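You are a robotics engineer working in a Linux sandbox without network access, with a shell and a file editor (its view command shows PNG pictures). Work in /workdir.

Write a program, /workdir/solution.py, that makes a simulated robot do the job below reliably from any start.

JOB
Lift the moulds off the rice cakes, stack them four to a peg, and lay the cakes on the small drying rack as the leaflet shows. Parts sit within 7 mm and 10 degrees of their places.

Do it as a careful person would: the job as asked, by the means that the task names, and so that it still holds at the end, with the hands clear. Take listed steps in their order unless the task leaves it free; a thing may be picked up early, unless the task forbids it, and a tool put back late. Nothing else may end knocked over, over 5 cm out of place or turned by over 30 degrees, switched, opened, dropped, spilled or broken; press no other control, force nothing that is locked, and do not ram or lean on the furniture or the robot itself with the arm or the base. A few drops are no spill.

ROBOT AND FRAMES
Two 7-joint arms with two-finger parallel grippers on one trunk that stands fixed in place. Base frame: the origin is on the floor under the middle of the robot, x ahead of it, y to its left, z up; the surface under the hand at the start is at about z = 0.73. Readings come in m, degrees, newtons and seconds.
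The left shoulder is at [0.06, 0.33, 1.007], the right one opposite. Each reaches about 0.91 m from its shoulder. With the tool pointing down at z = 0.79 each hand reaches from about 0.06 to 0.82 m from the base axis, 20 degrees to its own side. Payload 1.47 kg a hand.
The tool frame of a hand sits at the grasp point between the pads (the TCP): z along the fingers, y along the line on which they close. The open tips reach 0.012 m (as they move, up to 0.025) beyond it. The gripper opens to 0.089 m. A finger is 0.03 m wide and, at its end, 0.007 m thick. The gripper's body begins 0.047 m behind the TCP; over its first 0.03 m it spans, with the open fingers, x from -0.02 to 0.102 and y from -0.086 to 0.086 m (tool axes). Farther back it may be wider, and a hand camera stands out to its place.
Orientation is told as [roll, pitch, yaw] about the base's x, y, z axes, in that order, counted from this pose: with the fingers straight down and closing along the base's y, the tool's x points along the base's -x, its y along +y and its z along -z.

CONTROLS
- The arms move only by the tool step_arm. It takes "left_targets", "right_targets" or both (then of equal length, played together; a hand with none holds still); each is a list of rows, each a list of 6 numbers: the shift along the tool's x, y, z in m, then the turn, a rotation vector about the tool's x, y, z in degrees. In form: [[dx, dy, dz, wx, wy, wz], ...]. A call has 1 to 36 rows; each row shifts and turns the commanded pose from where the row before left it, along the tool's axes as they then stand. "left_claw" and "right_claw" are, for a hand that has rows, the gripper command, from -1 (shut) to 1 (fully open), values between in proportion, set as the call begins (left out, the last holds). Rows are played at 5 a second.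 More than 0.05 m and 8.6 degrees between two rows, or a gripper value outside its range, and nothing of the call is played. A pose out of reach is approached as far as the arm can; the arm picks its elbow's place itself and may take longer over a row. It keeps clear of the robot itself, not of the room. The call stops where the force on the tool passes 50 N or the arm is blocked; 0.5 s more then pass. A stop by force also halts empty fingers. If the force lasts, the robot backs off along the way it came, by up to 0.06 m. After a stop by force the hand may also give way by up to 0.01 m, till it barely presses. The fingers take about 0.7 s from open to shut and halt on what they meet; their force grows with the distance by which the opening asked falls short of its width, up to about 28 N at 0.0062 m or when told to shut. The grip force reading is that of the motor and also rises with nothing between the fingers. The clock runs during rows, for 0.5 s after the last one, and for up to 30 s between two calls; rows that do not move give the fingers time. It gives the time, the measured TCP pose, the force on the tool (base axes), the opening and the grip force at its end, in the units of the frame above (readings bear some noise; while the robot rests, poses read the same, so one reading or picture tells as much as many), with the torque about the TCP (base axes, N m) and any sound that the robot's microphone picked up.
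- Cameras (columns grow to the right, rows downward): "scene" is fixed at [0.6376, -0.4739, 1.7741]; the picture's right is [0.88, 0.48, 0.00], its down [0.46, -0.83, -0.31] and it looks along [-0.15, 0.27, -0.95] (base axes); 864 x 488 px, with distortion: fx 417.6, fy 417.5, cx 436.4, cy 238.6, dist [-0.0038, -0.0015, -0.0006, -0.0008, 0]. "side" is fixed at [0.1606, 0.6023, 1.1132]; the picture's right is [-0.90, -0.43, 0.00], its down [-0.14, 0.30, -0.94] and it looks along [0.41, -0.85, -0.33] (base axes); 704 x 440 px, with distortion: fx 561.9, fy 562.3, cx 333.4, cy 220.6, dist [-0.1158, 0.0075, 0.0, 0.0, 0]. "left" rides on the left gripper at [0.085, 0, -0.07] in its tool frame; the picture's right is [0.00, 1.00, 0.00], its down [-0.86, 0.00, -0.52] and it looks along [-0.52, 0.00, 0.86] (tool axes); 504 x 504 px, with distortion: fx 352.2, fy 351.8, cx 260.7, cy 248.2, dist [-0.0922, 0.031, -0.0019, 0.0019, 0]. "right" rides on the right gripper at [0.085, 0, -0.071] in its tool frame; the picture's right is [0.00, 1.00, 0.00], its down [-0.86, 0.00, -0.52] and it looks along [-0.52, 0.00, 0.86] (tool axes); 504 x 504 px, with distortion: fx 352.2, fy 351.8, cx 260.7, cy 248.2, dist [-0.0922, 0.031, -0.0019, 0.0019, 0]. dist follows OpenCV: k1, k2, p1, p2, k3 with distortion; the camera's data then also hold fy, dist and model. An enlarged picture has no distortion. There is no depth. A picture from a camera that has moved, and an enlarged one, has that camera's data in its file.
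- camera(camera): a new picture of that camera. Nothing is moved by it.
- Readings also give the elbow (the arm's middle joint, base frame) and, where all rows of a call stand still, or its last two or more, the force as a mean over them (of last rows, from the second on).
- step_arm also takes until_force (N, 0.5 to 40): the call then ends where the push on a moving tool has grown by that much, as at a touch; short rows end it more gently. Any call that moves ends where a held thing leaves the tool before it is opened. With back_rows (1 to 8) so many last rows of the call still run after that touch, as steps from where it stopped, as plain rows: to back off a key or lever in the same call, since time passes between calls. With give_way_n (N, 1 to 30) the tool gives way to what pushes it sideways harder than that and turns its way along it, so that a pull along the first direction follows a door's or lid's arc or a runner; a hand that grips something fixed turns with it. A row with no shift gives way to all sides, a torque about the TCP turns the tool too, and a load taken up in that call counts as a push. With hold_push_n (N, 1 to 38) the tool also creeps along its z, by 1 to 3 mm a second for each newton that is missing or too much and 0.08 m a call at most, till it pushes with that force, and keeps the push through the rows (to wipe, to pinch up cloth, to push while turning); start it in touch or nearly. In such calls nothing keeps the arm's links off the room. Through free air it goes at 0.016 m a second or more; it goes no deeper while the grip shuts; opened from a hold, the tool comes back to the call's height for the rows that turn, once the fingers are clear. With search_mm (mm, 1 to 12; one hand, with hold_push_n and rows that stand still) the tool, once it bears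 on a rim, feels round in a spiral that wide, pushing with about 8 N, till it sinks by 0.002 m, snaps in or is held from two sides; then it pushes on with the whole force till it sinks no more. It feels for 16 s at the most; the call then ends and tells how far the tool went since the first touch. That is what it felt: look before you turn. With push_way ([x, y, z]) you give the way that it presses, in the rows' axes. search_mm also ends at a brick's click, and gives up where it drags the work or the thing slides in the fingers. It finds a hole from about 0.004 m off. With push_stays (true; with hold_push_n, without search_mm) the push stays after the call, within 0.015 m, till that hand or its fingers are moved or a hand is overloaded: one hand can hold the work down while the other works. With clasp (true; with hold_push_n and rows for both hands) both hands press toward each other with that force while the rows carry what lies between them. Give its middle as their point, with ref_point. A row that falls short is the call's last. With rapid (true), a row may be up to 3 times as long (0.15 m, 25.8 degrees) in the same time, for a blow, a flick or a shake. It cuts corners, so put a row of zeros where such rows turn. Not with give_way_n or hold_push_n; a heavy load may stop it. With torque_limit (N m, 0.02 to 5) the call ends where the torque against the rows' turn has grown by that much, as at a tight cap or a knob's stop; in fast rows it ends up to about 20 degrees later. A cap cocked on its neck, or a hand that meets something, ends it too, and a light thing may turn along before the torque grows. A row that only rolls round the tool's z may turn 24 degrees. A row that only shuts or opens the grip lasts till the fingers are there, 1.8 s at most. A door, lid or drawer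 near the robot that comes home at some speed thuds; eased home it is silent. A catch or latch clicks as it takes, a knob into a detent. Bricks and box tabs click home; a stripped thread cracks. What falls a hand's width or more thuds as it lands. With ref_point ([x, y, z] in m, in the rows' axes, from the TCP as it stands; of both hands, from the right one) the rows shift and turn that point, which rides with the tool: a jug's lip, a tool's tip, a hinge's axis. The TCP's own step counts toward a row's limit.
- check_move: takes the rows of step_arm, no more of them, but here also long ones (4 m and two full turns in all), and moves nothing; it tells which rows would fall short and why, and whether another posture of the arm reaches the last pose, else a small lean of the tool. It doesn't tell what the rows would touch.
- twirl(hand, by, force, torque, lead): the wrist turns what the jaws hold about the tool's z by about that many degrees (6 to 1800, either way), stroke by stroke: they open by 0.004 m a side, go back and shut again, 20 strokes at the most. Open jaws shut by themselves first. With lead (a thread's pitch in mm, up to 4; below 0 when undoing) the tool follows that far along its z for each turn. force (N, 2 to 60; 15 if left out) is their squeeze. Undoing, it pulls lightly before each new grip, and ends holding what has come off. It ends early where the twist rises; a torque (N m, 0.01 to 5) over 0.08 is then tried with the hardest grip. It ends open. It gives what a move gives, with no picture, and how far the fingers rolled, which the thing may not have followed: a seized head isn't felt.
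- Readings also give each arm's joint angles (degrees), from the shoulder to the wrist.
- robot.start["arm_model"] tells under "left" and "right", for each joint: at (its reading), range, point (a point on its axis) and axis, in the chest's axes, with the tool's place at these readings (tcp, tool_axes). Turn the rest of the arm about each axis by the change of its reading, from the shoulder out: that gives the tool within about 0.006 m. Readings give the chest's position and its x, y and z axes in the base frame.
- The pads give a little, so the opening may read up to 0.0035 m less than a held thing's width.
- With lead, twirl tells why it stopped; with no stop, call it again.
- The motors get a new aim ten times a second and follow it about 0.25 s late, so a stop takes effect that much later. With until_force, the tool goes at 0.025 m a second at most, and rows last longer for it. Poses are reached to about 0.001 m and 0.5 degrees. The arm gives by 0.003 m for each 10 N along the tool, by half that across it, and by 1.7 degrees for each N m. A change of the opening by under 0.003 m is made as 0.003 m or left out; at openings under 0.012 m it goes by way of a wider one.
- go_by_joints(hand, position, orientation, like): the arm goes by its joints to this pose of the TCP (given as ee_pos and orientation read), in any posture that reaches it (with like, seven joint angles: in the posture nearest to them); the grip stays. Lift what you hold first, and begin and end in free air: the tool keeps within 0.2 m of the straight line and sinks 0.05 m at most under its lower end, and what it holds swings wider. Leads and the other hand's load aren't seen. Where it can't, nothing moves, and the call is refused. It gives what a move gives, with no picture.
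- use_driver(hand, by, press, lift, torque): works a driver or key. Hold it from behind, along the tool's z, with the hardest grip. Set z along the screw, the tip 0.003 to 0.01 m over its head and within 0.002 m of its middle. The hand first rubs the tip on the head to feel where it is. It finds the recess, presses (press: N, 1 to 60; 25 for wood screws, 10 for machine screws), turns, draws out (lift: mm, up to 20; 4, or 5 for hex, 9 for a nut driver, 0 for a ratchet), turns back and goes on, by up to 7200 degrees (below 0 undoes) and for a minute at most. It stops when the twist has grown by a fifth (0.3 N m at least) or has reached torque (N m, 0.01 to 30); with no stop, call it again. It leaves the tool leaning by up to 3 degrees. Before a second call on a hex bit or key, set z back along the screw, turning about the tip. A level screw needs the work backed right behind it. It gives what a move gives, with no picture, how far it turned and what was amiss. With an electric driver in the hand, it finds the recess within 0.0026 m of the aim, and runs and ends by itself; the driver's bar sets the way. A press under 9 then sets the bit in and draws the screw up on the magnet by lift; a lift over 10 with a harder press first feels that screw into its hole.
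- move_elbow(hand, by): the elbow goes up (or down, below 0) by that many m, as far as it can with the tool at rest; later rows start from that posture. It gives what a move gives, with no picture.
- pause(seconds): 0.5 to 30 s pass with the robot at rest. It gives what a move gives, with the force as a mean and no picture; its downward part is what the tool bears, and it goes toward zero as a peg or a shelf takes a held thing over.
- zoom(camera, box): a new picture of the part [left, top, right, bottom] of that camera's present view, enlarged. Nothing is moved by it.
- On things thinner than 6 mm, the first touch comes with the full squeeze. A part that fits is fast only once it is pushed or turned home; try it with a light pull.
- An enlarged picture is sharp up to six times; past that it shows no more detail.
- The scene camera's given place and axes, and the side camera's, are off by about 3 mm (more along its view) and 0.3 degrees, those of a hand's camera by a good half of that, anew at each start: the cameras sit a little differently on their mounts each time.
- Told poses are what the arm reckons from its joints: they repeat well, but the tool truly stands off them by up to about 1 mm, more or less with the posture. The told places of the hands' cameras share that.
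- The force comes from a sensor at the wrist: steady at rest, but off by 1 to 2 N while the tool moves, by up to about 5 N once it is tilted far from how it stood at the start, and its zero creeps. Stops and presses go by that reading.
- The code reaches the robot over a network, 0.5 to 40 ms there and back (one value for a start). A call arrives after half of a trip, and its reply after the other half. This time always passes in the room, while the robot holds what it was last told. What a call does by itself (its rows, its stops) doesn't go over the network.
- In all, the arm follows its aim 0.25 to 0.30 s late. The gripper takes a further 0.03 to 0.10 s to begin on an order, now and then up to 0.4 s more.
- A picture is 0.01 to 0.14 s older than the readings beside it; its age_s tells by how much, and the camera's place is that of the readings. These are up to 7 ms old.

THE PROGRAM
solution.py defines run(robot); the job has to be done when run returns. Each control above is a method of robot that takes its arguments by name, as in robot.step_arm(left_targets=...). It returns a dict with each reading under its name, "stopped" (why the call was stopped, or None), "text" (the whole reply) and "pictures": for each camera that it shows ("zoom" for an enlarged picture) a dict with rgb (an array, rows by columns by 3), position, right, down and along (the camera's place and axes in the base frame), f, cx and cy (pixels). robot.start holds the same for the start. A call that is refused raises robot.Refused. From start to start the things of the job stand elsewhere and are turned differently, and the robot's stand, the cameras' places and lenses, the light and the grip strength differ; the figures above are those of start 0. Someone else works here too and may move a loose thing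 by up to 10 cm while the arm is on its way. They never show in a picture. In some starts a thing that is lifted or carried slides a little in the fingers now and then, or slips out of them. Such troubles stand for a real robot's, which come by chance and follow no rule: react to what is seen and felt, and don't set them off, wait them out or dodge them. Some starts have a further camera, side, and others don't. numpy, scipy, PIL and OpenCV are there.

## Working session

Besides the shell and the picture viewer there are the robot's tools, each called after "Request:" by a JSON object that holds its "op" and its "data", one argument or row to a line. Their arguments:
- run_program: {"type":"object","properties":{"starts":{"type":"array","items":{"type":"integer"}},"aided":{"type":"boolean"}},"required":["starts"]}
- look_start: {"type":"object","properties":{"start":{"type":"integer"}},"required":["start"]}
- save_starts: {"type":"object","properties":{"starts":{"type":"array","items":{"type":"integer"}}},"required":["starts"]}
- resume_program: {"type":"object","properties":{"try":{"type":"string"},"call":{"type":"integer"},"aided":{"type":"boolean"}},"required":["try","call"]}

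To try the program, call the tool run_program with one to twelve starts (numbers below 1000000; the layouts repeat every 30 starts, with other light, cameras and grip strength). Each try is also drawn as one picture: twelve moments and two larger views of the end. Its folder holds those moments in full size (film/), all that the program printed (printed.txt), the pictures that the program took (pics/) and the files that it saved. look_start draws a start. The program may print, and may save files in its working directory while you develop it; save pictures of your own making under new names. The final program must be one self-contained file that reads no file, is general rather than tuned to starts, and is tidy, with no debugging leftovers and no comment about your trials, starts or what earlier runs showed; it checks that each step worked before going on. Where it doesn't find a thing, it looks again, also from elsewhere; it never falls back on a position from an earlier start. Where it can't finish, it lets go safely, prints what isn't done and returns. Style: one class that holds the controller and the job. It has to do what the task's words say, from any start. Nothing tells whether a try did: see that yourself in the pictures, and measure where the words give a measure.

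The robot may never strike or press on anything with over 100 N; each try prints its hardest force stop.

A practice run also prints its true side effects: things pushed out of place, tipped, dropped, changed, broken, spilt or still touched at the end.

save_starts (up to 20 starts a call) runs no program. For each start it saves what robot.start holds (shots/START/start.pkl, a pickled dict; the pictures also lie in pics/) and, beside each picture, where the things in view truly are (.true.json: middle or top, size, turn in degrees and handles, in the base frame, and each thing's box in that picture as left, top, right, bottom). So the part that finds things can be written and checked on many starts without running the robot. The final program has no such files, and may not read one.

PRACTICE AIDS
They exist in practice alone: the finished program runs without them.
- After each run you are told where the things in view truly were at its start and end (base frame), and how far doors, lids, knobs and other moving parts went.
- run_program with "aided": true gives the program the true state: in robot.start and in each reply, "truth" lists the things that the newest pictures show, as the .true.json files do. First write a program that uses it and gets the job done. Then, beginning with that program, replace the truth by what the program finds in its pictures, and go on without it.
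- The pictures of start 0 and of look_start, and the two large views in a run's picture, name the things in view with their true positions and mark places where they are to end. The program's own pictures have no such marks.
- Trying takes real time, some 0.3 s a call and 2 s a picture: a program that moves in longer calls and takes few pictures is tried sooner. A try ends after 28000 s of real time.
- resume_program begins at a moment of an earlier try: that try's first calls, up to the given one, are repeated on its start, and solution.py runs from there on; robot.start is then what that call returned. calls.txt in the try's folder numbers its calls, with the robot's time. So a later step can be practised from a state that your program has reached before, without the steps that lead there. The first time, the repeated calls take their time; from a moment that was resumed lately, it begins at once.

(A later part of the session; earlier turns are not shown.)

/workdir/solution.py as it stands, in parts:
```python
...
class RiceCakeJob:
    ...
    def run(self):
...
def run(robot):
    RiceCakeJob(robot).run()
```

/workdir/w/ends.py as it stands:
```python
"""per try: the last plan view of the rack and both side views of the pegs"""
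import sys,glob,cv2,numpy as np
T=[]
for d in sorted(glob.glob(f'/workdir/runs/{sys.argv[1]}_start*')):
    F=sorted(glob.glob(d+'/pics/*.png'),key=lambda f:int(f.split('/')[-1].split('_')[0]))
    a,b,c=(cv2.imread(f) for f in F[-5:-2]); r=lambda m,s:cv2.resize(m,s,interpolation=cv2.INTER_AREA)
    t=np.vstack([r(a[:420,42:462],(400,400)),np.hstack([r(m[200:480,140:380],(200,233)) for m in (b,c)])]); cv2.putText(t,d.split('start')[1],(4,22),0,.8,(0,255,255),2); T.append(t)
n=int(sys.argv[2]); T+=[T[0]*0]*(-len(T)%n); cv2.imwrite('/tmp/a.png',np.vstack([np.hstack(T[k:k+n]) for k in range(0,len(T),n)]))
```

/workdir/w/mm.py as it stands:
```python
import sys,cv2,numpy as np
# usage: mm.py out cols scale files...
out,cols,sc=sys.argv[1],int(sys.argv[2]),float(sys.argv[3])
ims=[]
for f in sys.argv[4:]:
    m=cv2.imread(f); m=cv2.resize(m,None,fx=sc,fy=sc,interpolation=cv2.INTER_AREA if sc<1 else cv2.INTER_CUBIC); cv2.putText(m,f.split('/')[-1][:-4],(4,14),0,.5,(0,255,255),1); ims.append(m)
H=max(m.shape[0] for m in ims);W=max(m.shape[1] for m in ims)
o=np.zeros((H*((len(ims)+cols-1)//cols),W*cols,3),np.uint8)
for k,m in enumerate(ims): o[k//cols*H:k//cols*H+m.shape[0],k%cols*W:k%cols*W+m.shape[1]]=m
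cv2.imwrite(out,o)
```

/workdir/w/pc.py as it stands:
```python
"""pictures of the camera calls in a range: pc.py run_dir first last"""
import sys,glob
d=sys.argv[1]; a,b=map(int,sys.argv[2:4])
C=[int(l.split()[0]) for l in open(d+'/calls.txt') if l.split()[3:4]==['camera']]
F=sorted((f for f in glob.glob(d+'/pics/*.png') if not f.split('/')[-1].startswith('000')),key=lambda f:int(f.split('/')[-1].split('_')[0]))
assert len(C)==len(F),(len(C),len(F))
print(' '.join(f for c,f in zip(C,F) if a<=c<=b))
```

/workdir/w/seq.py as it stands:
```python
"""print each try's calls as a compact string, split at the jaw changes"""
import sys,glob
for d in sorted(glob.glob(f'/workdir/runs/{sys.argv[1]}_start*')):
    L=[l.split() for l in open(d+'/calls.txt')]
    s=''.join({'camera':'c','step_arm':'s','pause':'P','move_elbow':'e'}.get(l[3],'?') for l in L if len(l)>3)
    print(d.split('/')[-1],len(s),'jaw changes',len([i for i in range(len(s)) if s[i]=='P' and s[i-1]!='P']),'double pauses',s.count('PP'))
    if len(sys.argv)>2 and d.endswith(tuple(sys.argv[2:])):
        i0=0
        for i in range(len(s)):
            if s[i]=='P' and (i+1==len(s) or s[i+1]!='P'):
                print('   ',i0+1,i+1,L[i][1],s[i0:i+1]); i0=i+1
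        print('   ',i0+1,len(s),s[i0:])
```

```bash
cd /workdir; cat > w/e028.txt <<'E'
139 404 -238 -92 w 301 -200 p 369 -272 b 434 -343 m 517 -172 w 305 -130 m 516 -172 p 372 -201 m 517 -172 b 438 -275 m 513 -312 p 374 -132 w 300 -268 w 297 -339 m 512 -313 b 440 -205
140 446 -154 91 w 549 -116 p 482 -118 b 413 -189 m 335 -86 w 553 -187 m 337 -227 p 482 -188 m 338 -227 b 413 -260 m 338 -226 p 484 -259 w 553 -257 w 550 -47 m 336 -86 b 409 -49
141 390 -220 -175 w 414 -112 p 283 -196 b 426 -252 m 470 -323 w 276 -126 m 330 -336 p 352 -189 m 329 -335 b 289 -265 m 470 -322 p 490 -176 w 346 -118 w 482 -107 m 330 -336 b 357 -257
142 444 -115 -86 w 345 -156 p 404 -12 b 473 -9 m 549 -38 w 338 -87 m 558 -178 p 409 -82 m 550 -39 b 476 -79 m 558 -178 p 414 -151 w 335 -16 w 349 -224 m 551 -39 b 486 -217
143 429 -163 -93 w 320 -262 p 402 -56 b 471 -61 m 544 -99 w 332 -52 m 544 -100 p 398 -127 m 535 -238 b 456 -271 m 542 -100 p 393 -197 w 326 -193 w 329 -123 m 543 -100 b 466 -132
144 479 -206 -87 w 378 -246 p 448 -312 b 510 -101 m 592 -271 w 375 -178 m 588 -132 p 440 -104 m 585 -131 b 517 -309 m 587 -131 p 444 -172 w 370 -107 w 380 -316 m 592 -273 b 512 -169
145 407 -234 82 w 525 -145 p 448 -204 b 378 -194 m 289 -289 w 505 -283 m 289 -290 p 457 -135 m 289 -288 b 357 -333 m 290 -288 p 436 -274 w 497 -353 w 515 -216 m 309 -150 b 388 -126
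146 464 -234 -94 w 353 -332 p 438 -128 b 495 -272 m 579 -170 w 360 -262 m 579 -171 p 423 -336 m 570 -312 b 490 -342 m 579 -172 p 430 -267 w 368 -123 w 363 -193 m 570 -311 b 505 -135
147 433 -263 -95 w 322 -358 p 396 -295 b 459 -370 m 548 -203 w 326 -290 m 549 -202 p 402 -225 m 536 -343 b 476 -161 m 550 -204 p 407 -156 w 338 -149 w 332 -219 m 536 -344 b 469 -231
148 481 -167 -91 w 379 -130 p 447 -202 b 515 -272 m 594 -99 w 378 -271 m 591 -238 p 449 -62 m 593 -99 b 515 -132 m 593 -99 p 445 -271 w 380 -60 w 376 -201 m 593 -100 b 518 -63
149 459 -222 -83 w 362 -270 p 414 -123 b 506 -322 m 561 -140 w 355 -200 m 577 -279 p 422 -192 m 561 -140 b 480 -114 m 560 -139 p 438 -331 w 344 -129 w 368 -336 m 577 -280 b 488 -182
150 646 -180 90 w 751 -215 p 681 -145 b 612 -284 m 537 -249 w 751 -284 m 537 -249 p 682 -76 m 538 -110 b 612 -76 m 537 -111 p 681 -214 w 752 -75 w 752 -145 m 536 -111 b 612 -145
E
python - <<'E'
import numpy as np
S={k:[(x,y) for x in(-104.5,-35,35,104.5)] for k,y in dict(b=34.5,p=-34.5,w=-104).items()}; S['m']=[(-70,110),(70,110)]
for l in open('/workdir/w/e028.txt'):
    t=l.split(); c=np.array(t[1:3],float); a=np.radians(float(t[3])); R=np.array([[np.cos(a),-np.sin(a)],[np.sin(a),np.cos(a)]])
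    e={'cake':[],'mould':[]}
    for i in range(4,len(t),3): e['mould' if t[i]=='m' else 'cake'].append(np.linalg.norm((np.array(t[i+1:i+3],float)-c)@R-np.array(S[t[i]]),axis=1).min())
    print(t[0],{k:(len(v),round(max(v),1)) for k,v in e.items()})
E
python w/seq.py 028 139 141 143 146 147 149 | grep -v -E ' (sscscssP+|s+c?s*e?s?c?e?scscssP+)$'; python w/ends.py 028 4
```

```text
139 {'cake': (10, np.float64(1.8)), 'mould': (5, np.float64(1.5))}
140 {'cake': (10, np.float64(2.4)), 'mould': (5, np.float64(1.3))}
141 {'cake': (10, np.float64(3.1)), 'mould': (5, np.float64(1.6))}
142 {'cake': (10, np.float64(2.9)), 'mould': (5, np.float64(2.6))}
143 {'cake': (10, np.float64(2.7)), 'mould': (5, np.float64(1.9))}
144 {'cake': (10, np.float64(2.3)), 'mould': (5, np.float64(3.3))}
145 {'cake': (10, np.float64(2.2)), 'mould': (5, np.float64(2.1))}
146 {'cake': (10, np.float64(2.9)), 'mould': (5, np.float64(1.9))}
147 {'cake': (10, np.float64(1.7)), 'mould': (5, np.float64(1.7))}
148 {'cake': (10, np.float64(3.1)), 'mould': (5, np.float64(1.8))}
149 {'cake': (10, np.float64(3.5)), 'mould': (5, np.float64(1.9))}
150 {'cake': (10, np.float64(2.1)), 'mould': (5, np.float64(2.0))}
028_start139 454 jaw changes 43 double pauses 2
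    1 23 55.2 cscscscsscscscscscscssP
    440 454 sscscscsscscscs
028_start140 427 jaw changes 40 double pauses 0
028_start141 464 jaw changes 42 double pauses 2
    1 24 58.1 cscscscsscescscscscscssP
    33 46 103.0 sescesescscssP
    307 325 620.7 sscsescscsscscscssP
    451 464 sscscscscscscs
028_start142 427 jaw changes 40 double pauses 2
028_start143 450 jaw changes 42 double pauses 3
    1 26 59.6 cscscscsscescescscescscssP
    365 383 696.5 sscescscsscscscssPP
    437 450 sscscscscscscs
028_start144 417 jaw changes 40 double pauses 0
028_start145 428 jaw changes 40 double pauses 5
028_start146 434 jaw changes 40 double pauses 2
    1 25 57.8 cscscscsscescscscescscssP
    34 51 147.3 ssescscscscscscssP
    270 287 594.6 sscscscsscescscssP
    418 434 sscscscscescscscs
028_start147 459 jaw changes 42 double pauses 1
    1 25 59.8 cscscscsscscscescescscssP
    445 459 sscescscscscscs
028_start148 423 jaw changes 40 double pauses 1
028_start149 437 jaw changes 41 double pauses 2
    1 26 59.1 cscscscsscescscescescscssP
    35 48 103.6 sescesescscssP
    424 437 sscscscscscscs
028_start150 423 jaw changes 40 double pauses 0
```

View /tmp/a.png

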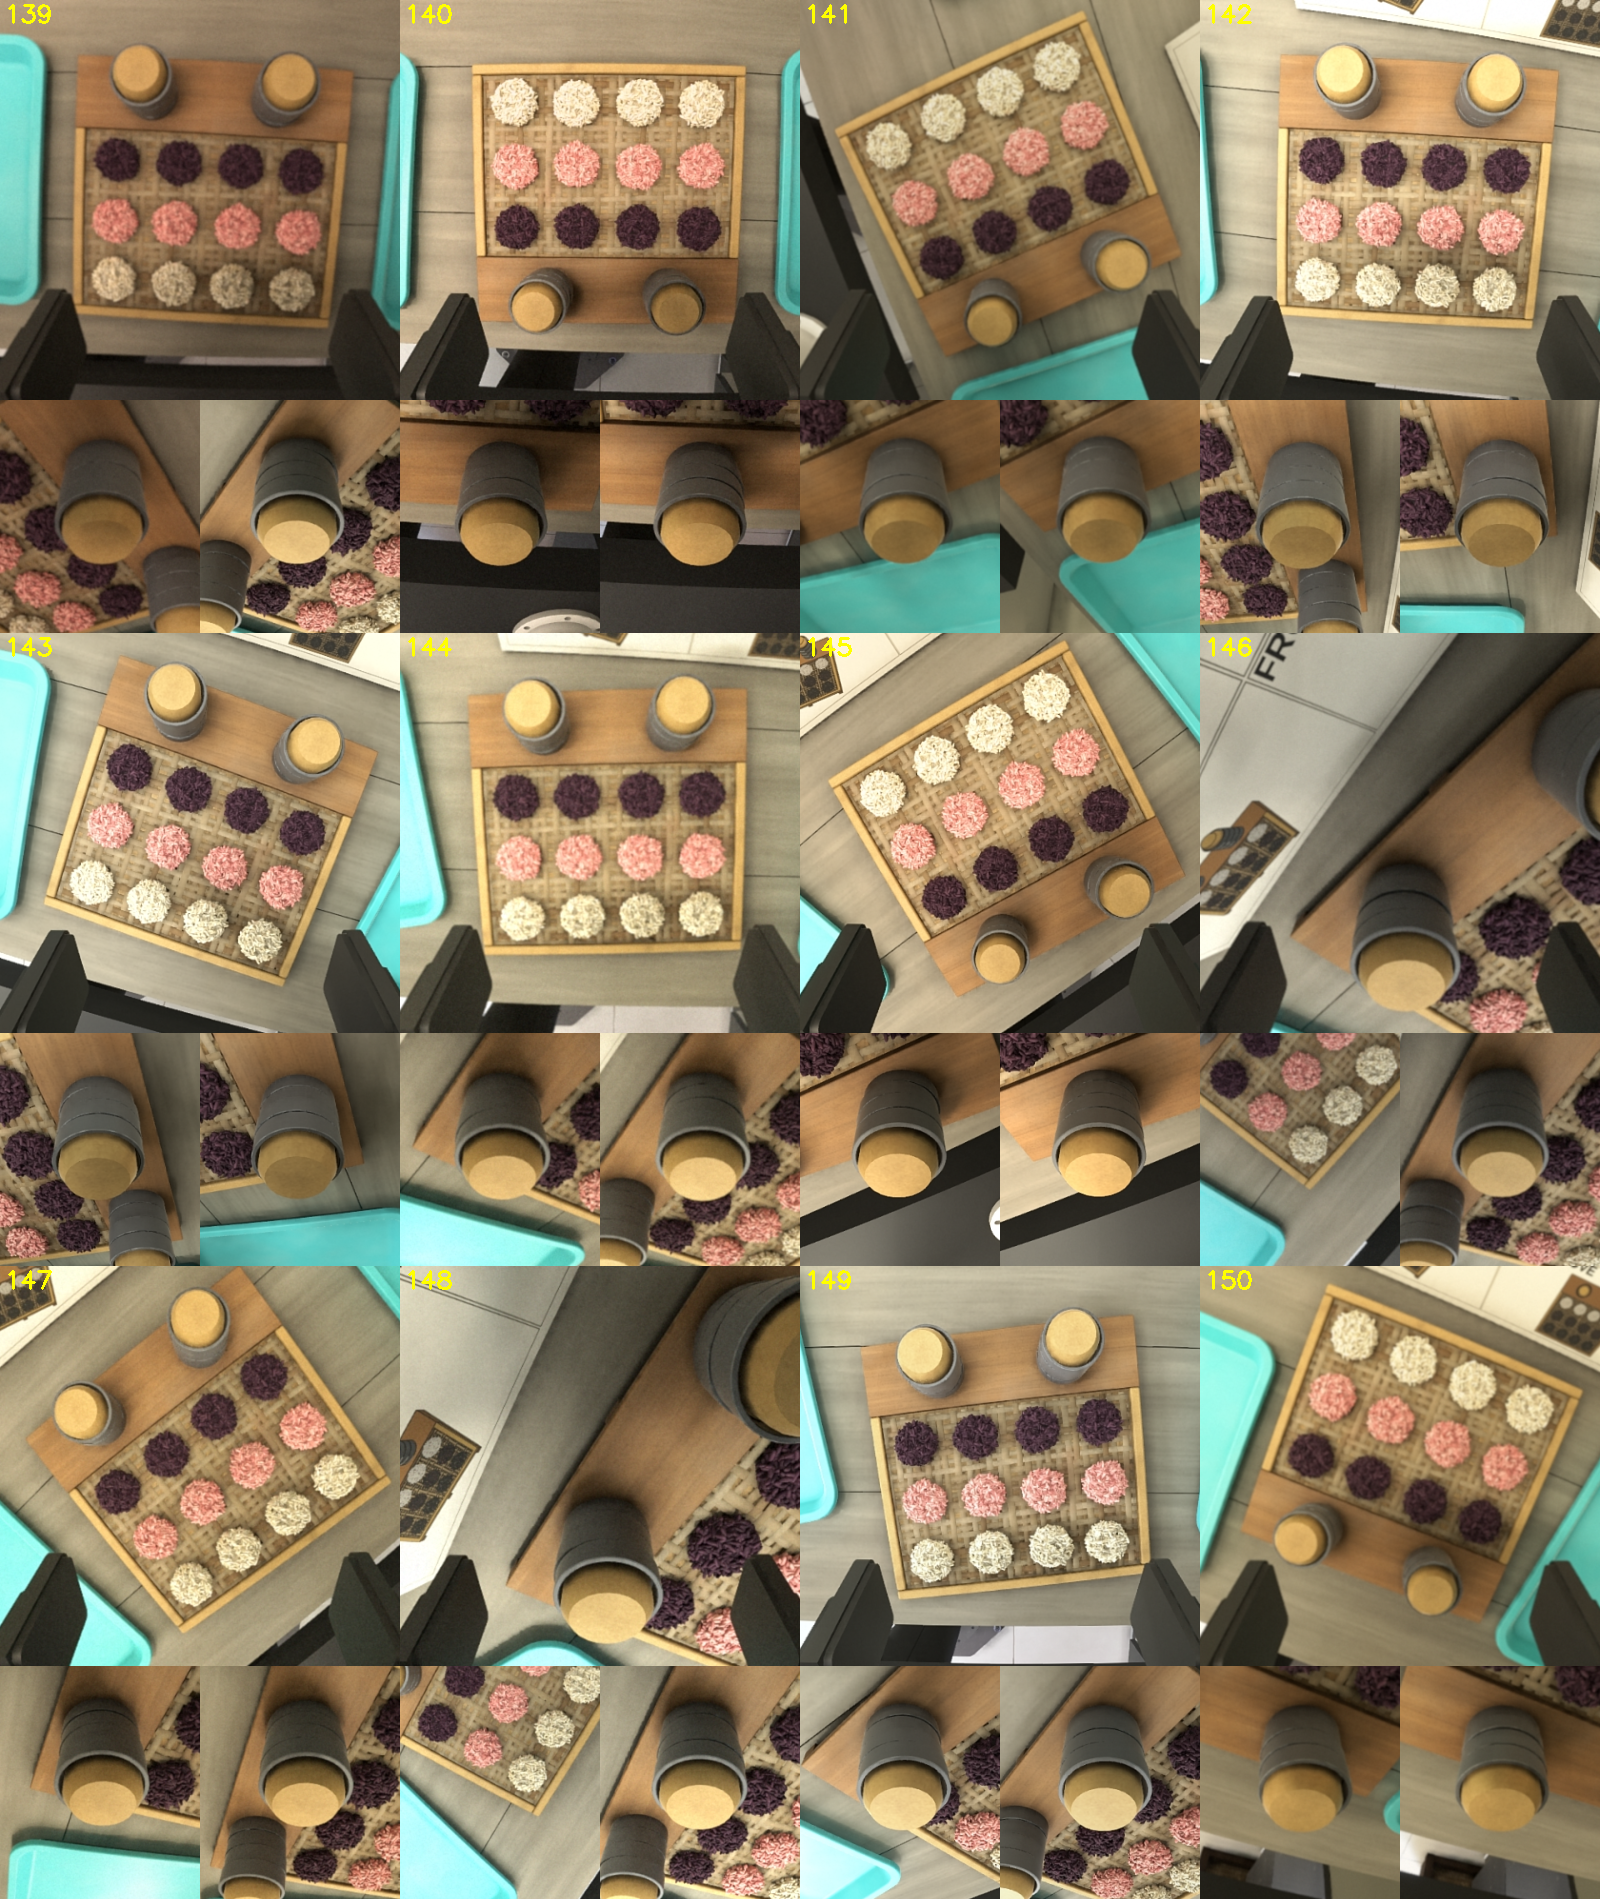

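```bash
cd /workdir; for s in 139 141 143 146 147 149; do python w/seq.py 028 $s | awk -v s="start$s" '$1~s{f=1;print;next} /^028/{f=0} f{printf "%s:%s ",$1,$NF} END{print ""}'; done
```

```text
028_start139 454 jaw changes 43 double pauses 2
1:cscscscsscscscscscscssP 24:sscscssP 32:sscscscssP 42:sscscssP 50:ssescescscssP 63:sscscssP 71:sscscscssP 81:sscscssP 89:sscscscssP 99:sscscssP 107:sscscscssP 117:sscscssP 125:sscscscssP 135:sscscssP 143:sscscscssP 153:sscscssP 161:sscscscssP 171:sscscscssP 181:sscscscssPP 192:sscscscssP 202:sscscscssP 212:sscscscssP 222:sscscscssP 232:sscscscssP 242:sscscscssP 252:sscsscscscssP 265:sscscscssP 275:sscscscssP 285:sscscscssP 295:sscescscssP 306:sscscscssP 316:sscescscssP 327:sscscscssP 337:sscscscssP 347:sscscscssP 357:sscscscssP 367:sscscscssP 377:sscescscssPP 389:sscscscssP 399:sscscscssP 409:sscscscssP 419:sscsscscssP 430:sscscscssP 440:sscscscsscscscs 
028_start141 464 jaw changes 42 double pauses 2
1:cscscscsscescscscscscssP 25:sscscssP 33:sescesescscssP 47:sscscssP 55:sssscescscssP 68:sscscssP 76:sescescscssP 88:sscscssP 96:sescscscssP 107:sscscssP 115:sscscscssP 125:sscscssP 133:sscscscssP 143:sscscssP 151:sscscscssP 161:sscscssP 169:sscscscssP 179:sscsscscscssP 192:sscscscssP 202:sscescscssP 213:sscscscssP 223:sscescscssP 234:sscscscssP 244:sscsescscssP 256:sscscscssP 266:sscscscssP 276:sscscscssP 286:sscsscscssP 297:sscscscssP 307:sscsescscsscscscssP 326:sscscscssP 336:sscsscscssP 347:sscscscssP 357:sscscscssP 367:sscscscssP 377:sscscscssP 387:sscscscssP 397:sscscscssPP 408:sscscscssP 418:sscscscssPP 429:scsscscscssP 441:sscscscssP 451:sscscscscscscs 
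028_start143 450 jaw changes 42 double pauses 3
1:cscscscsscescescscescscssP 27:sscscssP 35:sescscscssP 46:sscscssP 54:sscscscssP 64:sscscssP 72:sscscscssP 82:sscscssP 90:sscscscssP 100:sscscssP 108:sscscscssP 118:sscscssP 126:sscscscssP 136:sscscssP 144:sscscscssP 154:sscscssP 162:sscscscssPP 173:sscscscssP 183:sscscscssP 193:sscscscssP 203:sscscscssP 213:sscscscssP 223:sscscscssP 233:sscscscssP 243:sscscscssP 253:sscscscssP 263:sscscscssPP 274:sscscscssP 284:sscscscssP 294:sscscscssP 304:sscescscssP 315:sscscscssP 325:sscscscssP 335:sscscscssP 345:sscscscssP 355:sscscscssP 365:sscescscsscscscssPP 384:sscscscssP 394:sscsscscssP 405:sscscscssP 415:sscesscscssP 427:sscscscssP 437:sscscscscscscs 
028_start146 434 jaw changes 40 double pauses 2
1:cscscscsscescscscescscssP 26:sscscssP 34:ssescscscscscscssP 52:sscscssP 60:sscscscssP 70:sscscssP 78:sscscscssP 88:sscscssP 96:sscscscssP 106:sscscssP 114:sscscscssP 124:sscscssP 132:sscscscssP 142:sscscssP 150:sscscscssP 160:sscscssP 168:sscscscssPP 179:sscscscssP 189:sscscscssPP 200:sscscscssP 210:sscscscssP 220:sscscscssP 230:sscscscssP 240:sscscscssP 250:sscscscssP 260:sscscscssP 270:sscscscsscescscssP 288:sscscscssP 298:sscscscssP 308:sscscscssP 318:sscscscssP 328:sscscscssP 338:sscscscssP 348:sscscscssP 358:sscscscssP 368:sscscscssP 378:sscscscssP 388:sscscscssP 398:sscscscssP 408:sscscscssP 418:sscscscscescscscs 
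028_start147 459 jaw changes 42 double pauses 1
1:cscscscsscscscescescscssP 26:sscscssP 34:ssescescscssP 47:sscscssP 55:sescescscssP 67:sscscssP 75:sescescscssP 87:sscscssP 95:sescescscssP 107:sscscssP 115:sescescscssP 127:sscscssP 135:sescescscssP 147:sscscssP 155:sescescscssP 167:sscscssP 175:sescescscssP 187:sscscscssP 197:sscescscssP 208:sscscscssP 218:sscescscssP 229:sscscscscssP 241:sscescscssP 252:sscscscssP 262:sscescscssP 273:sscscscssP 283:sscescscssP 294:sscscscssP 304:sscscscssP 314:sscscscssP 324:sscscscssP 334:sscscscssP 344:sscscscssP 354:sscscscssP 364:sscscscssP 374:sscscscssP 384:sscscscssP 394:sscscscssP 404:sscscscssP 414:sscscscssP 424:sscscscssPP 435:sscscscssP 445:sscescscscscscs 
028_start149 437 jaw changes 41 double pauses 2
1:cscscscsscescscescescscssP 27:sscscssP 35:sescesescscssP 49:sscscssP 57:sscsscscssP 68:sscscssP 76:sscscscssP 86:sscscssP 94:sscscscssP 104:sscscssP 112:sscscscssP 122:sscscssP 130:sscscscssP 140:sscscssP 148:sscscscssP 158:sscscssP 166:sscscscssP 176:sscscscssP 186:sscscscssP 196:sscscscssP 206:sscscscssP 216:sscscscssP 226:sscsscscssPP 238:sscscscssP 248:sscscscssPP 259:sscscscssP 269:sscsscscssP 280:sscscscssP 290:sscscscssP 300:sscscscssP 310:sscsscscssP 321:sscscscssP 331:sscscscssP 341:sscscscssP 351:sscscscssP 361:sscscscssP 371:sscsscscssP 382:sscscscssP 392:sscscscssP 402:sscscscscssP 414:sscscscssP 424:sscscscscscscs 
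```

```bash
cd /workdir; P() { python w/pc.py runs/028_start$1 $2 $3; }; python w/mm.py /tmp/a.png 6 0.52 $(P 139 235 275) $(P 141 405 442) $(P 149 384 420) && python w/mm.py /tmp/b.png 7 0.45 $(P 146 418 434) $(P 148 405 423) $(P 146 34 51) $(P 146 270 287) $(P 141 172 195) $(P 141 307 325) $(P 143 365 383) && echo ok; for a in "139 235 275" "141 405 442" "149 384 420" "146 418 434" "148 405 423" "146 34 51" "146 270 287" "141 172 195" "141 307 325" "143 365 383"; do echo "$a: $(P $a | tr ' ' '\n' | xargs -n1 basename | cut -c1-3 | tr '\n' ' ')"; done
```

```text
ok
139 235 275: 273 276 282 284 286 293 296 298 300 306 308 311 
141 405 442: 459 461 463 469 471 473 480 483 485 487 
149 384 420: 431 433 435 442 444 446 452 454 456 458 465 467 469 
146 418 434: 463 465 467 469 472 474 476 
148 405 423: 457 459 462 464 466 468 470 
146 34 51: 047 049 052 055 058 060 
146 270 287: 308 310 312 315 318 321 
141 172 195: 208 210 217 220 222 224 231 
141 307 325: 353 357 359 363 365 367 
143 365 383: 411 415 417 420 422 424 
```

View /tmp/a.png

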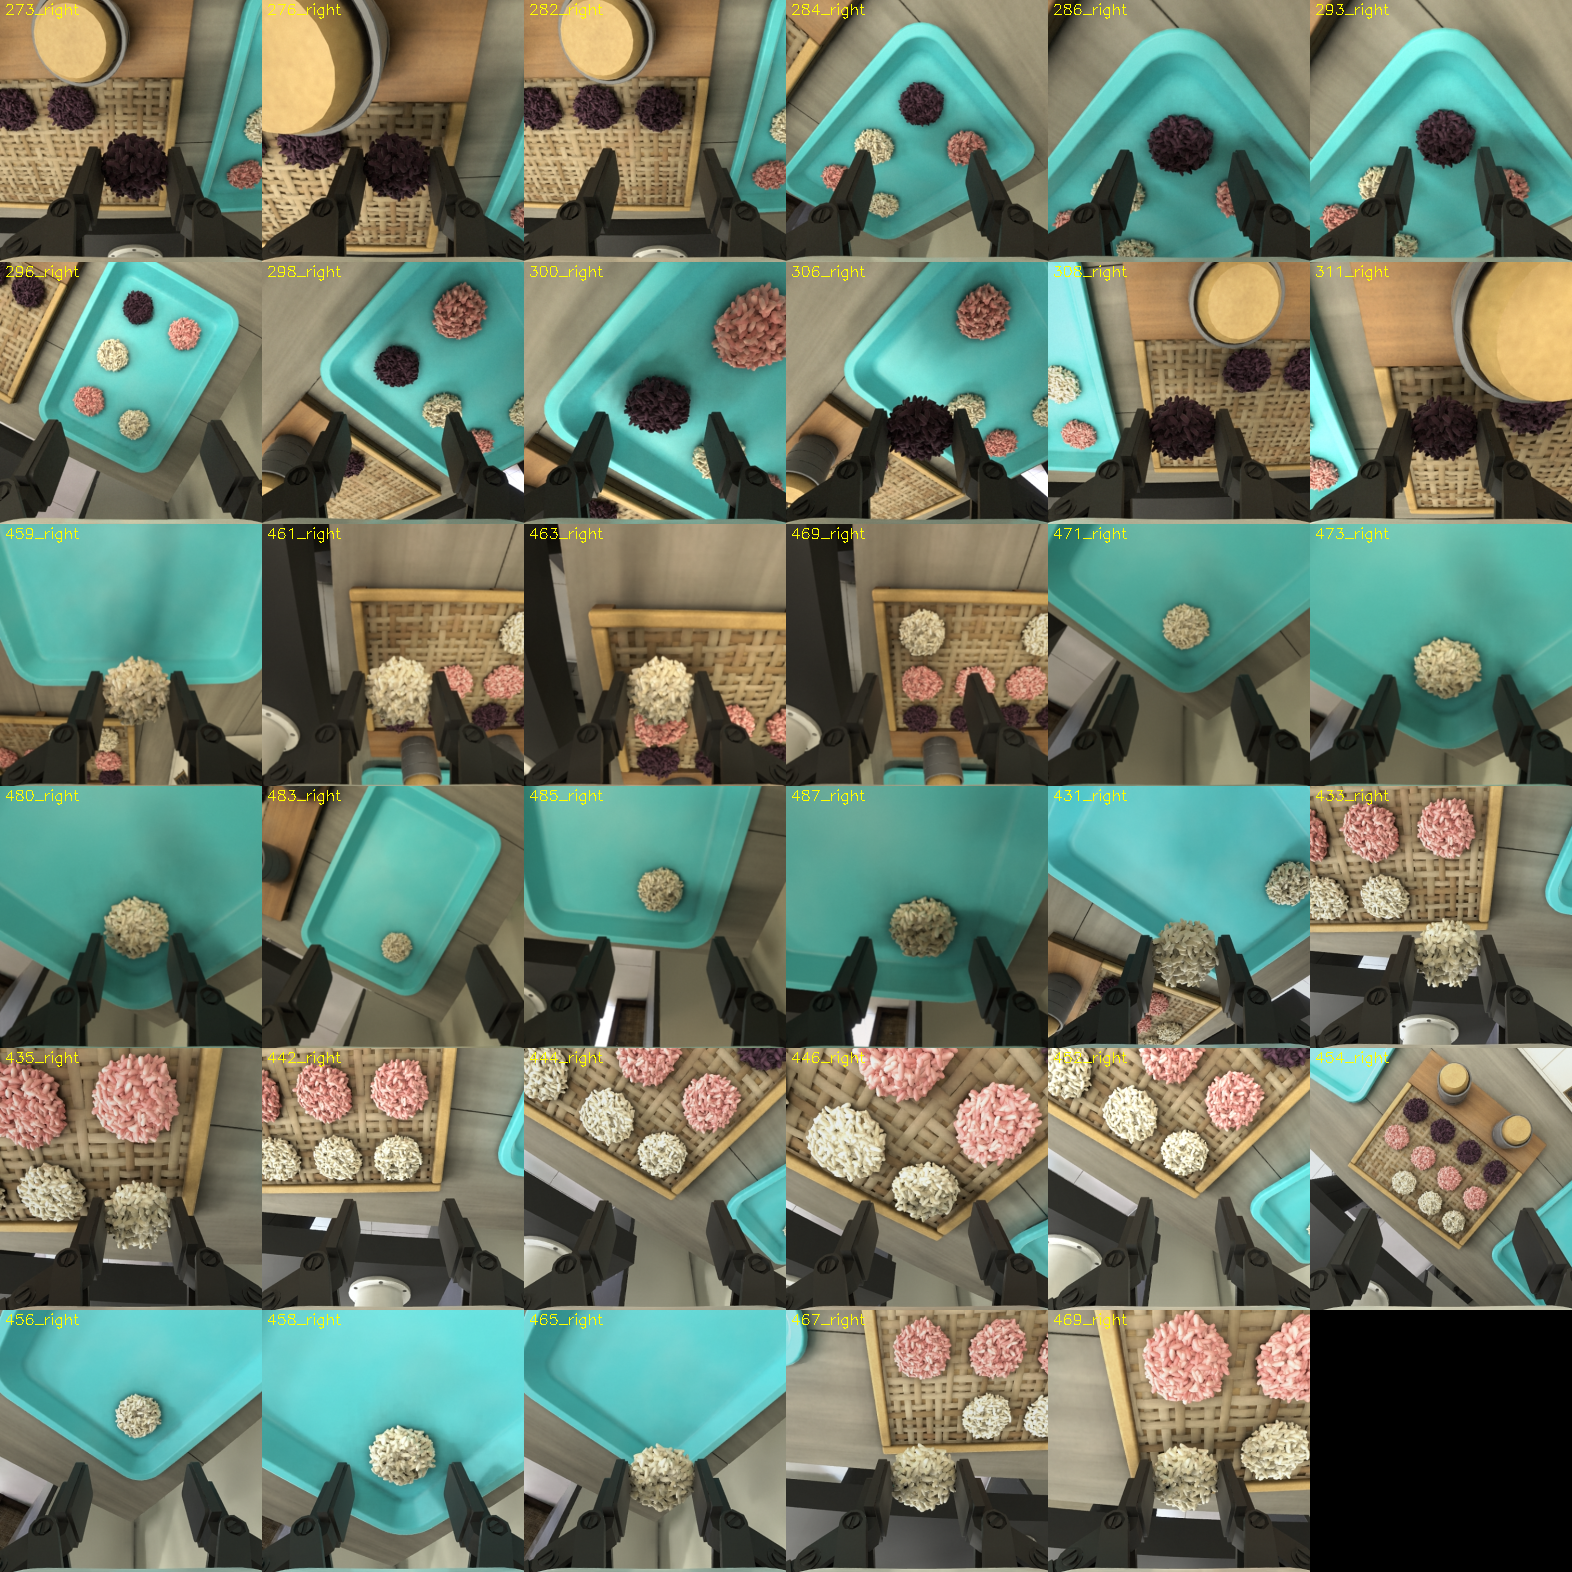

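View /tmp/b.png

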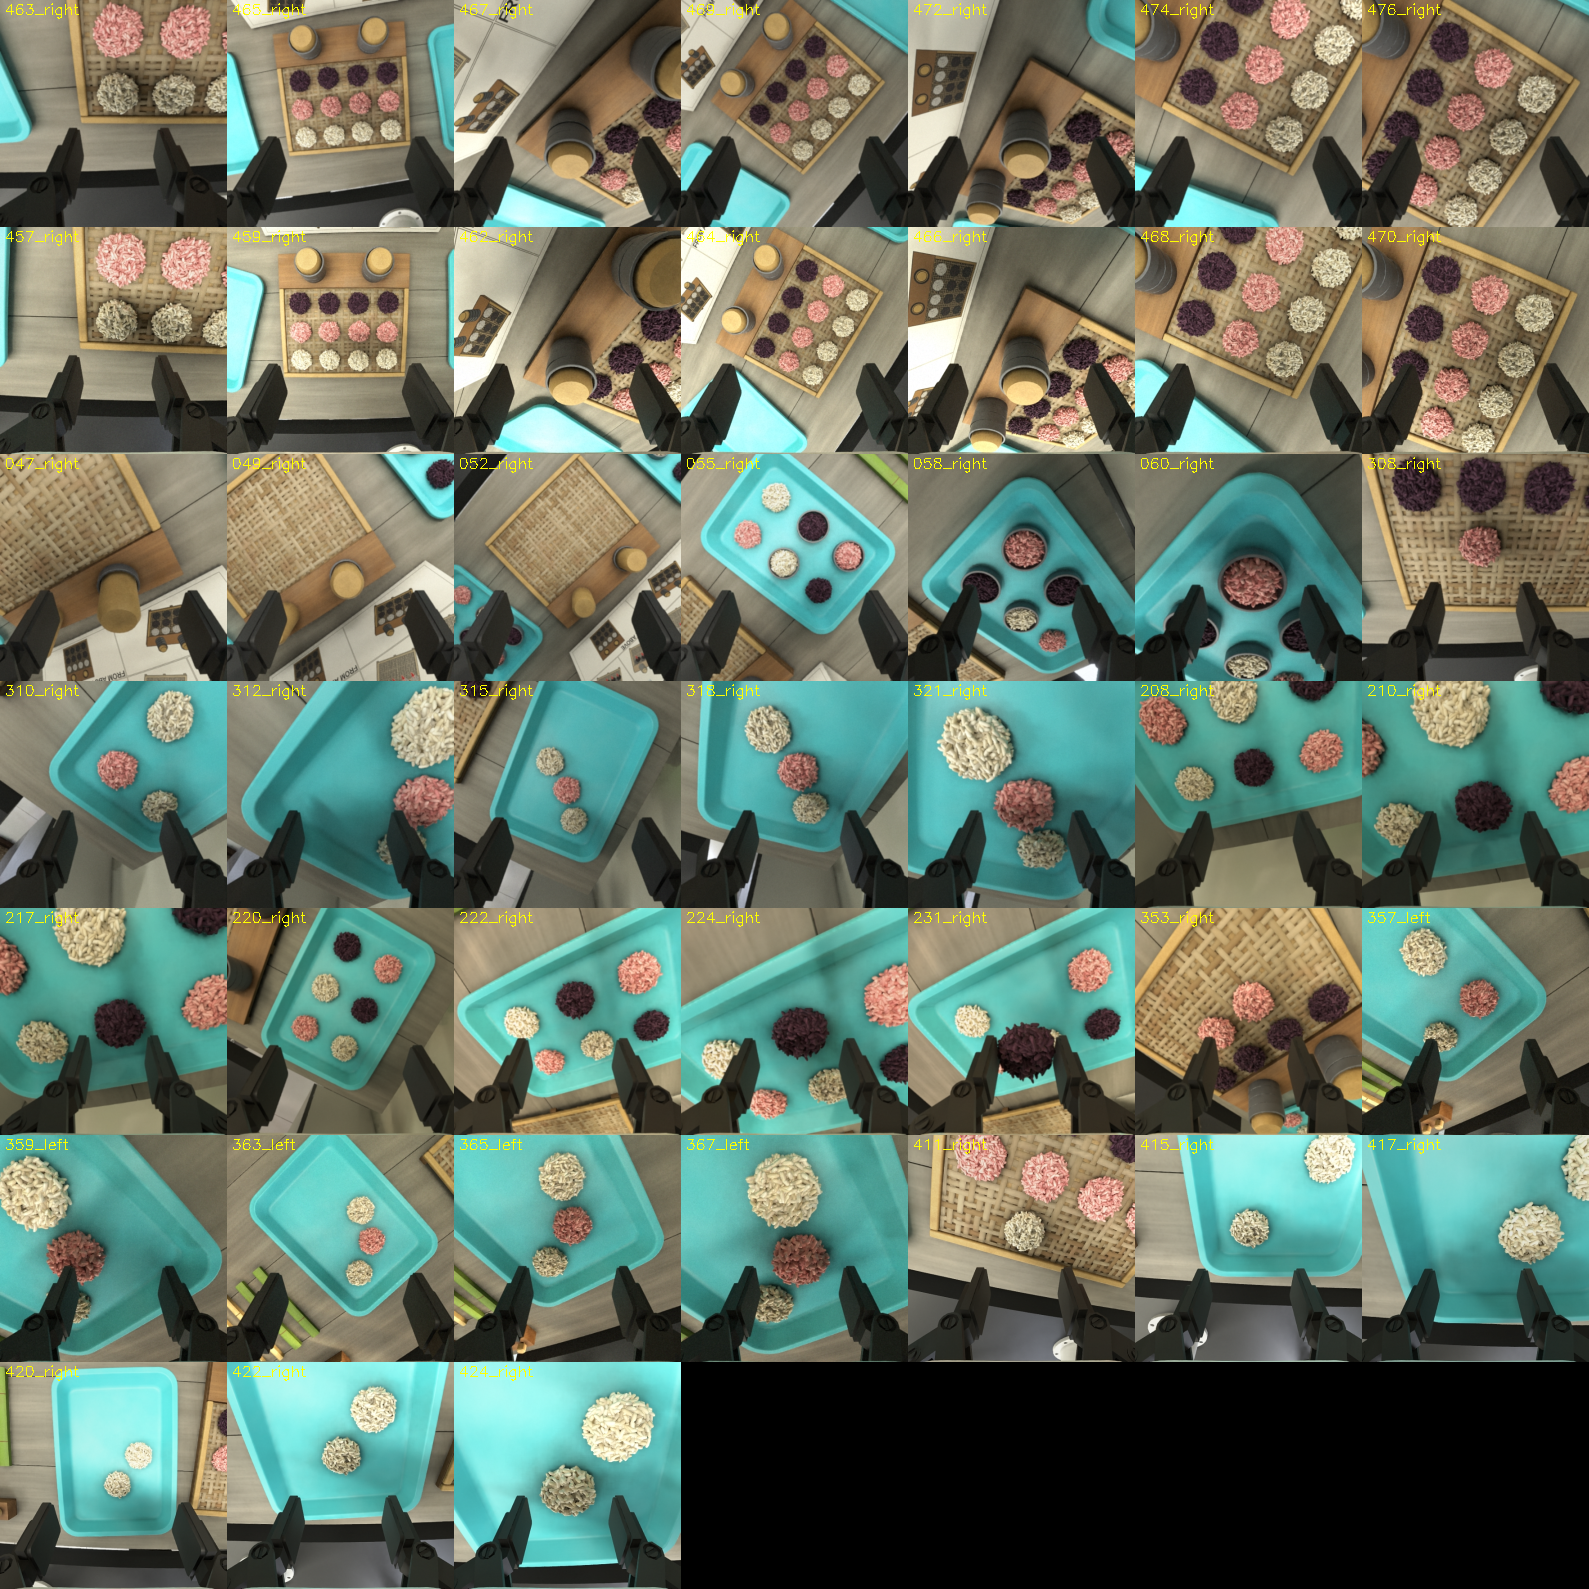

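```bash
cd /workdir; python - <<'E'
import glob,subprocess
F=[]
for s in (139,143,147):
    d=f'runs/028_start{s}'; L=[l.split() for l in open(d+'/calls.txt')]
    C=[i for i,l in enumerate(L) if l[3]=='camera']
    P=sorted((f for f in glob.glob(d+'/pics/*.png') if not f.split('/')[-1].startswith('000')),key=lambda f:int(f.split('/')[-1].split('_')[0]))
    J=[i for i,l in enumerate(L) if l[3]=='pause' and L[i-1][3]!='pause'][16:]
    G=[P[max(k for k,c in enumerate(C) if c<i)] for i in J]
    F+=G+[G[-1]]*0; print(s,len(G))
subprocess.run(['python','w/mm.py','/tmp/a.png','10','0.32']+F)
E
md5sum solution.py runs/028_start150/solution.py; grep -n -i -E 'truth|debug|imwrite|open\(|pickle|start [0-9]' solution.py
```

```text
139 27
143 26
147 26
e6a527583d7ea9e57f134e46a6e11c08  solution.py
e6a527583d7ea9e57f134e46a6e11c08  runs/028_start150/solution.py
```

View /tmp/a.png

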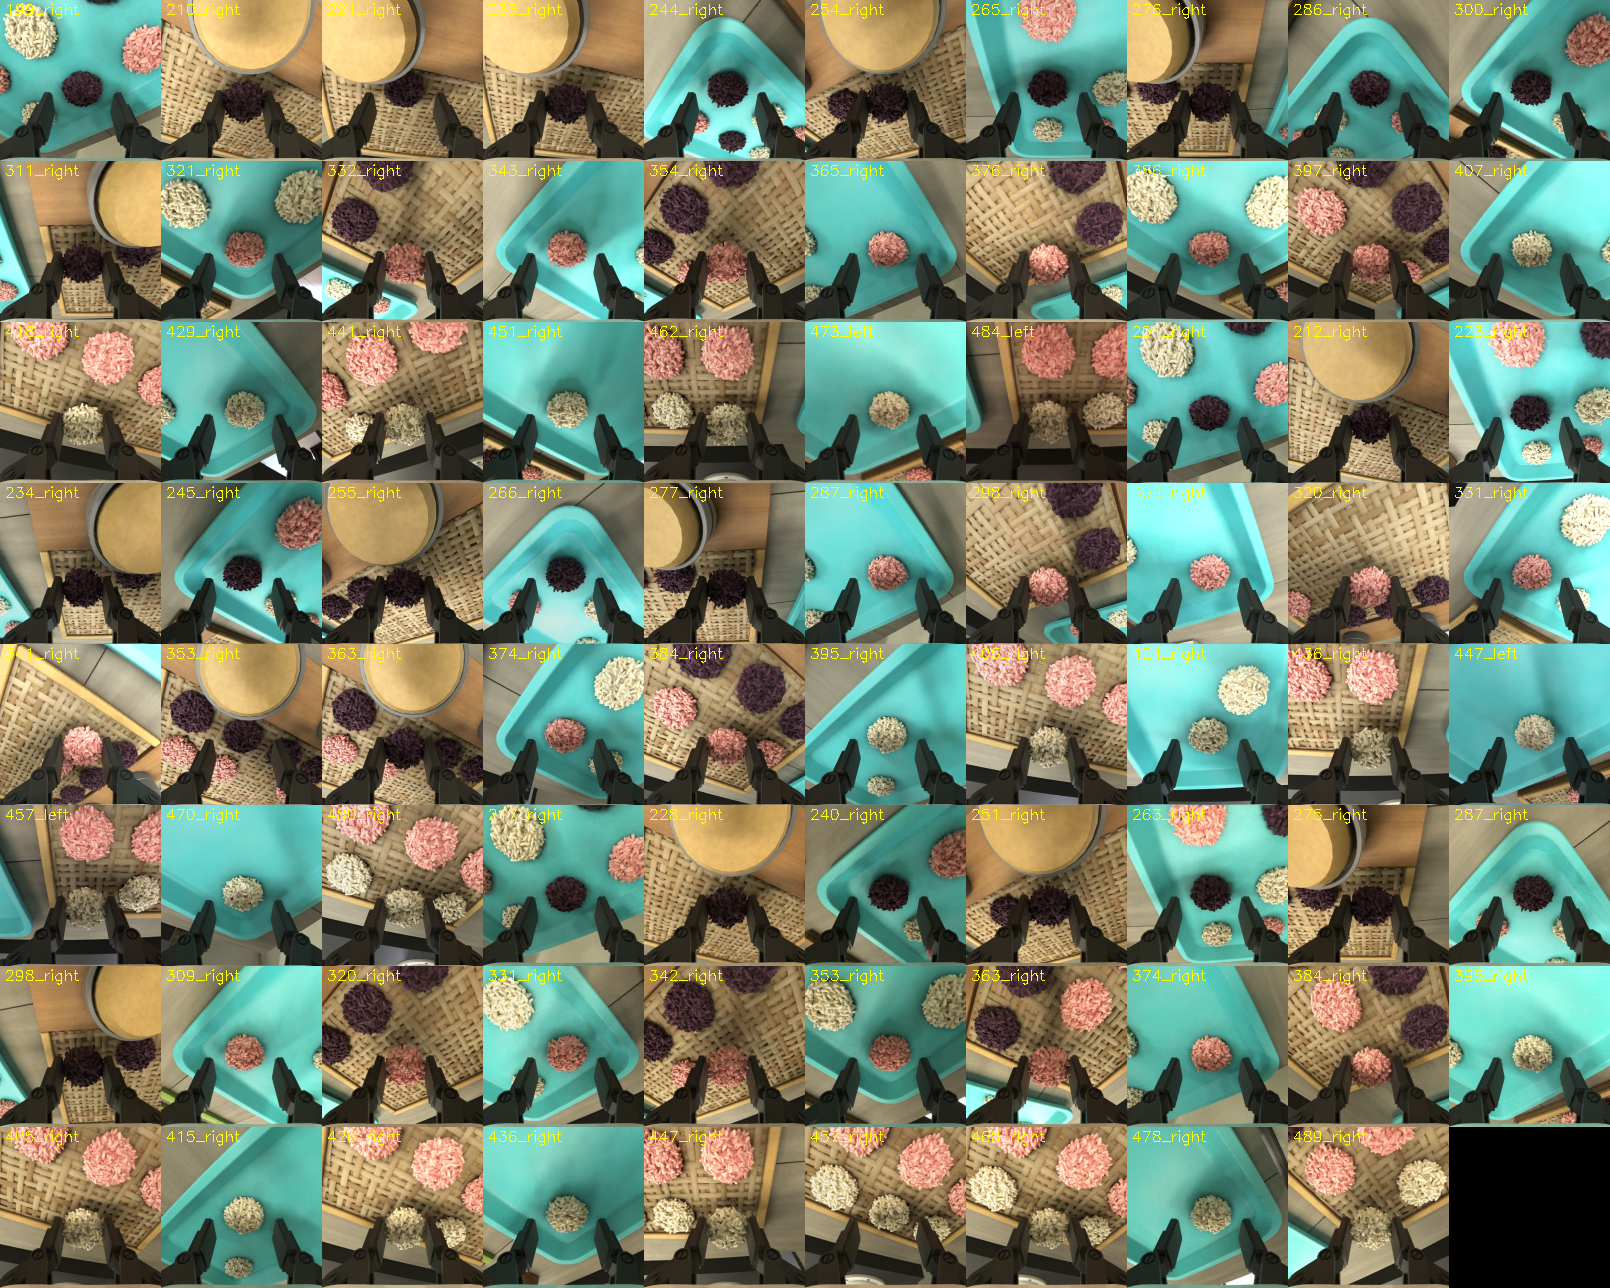

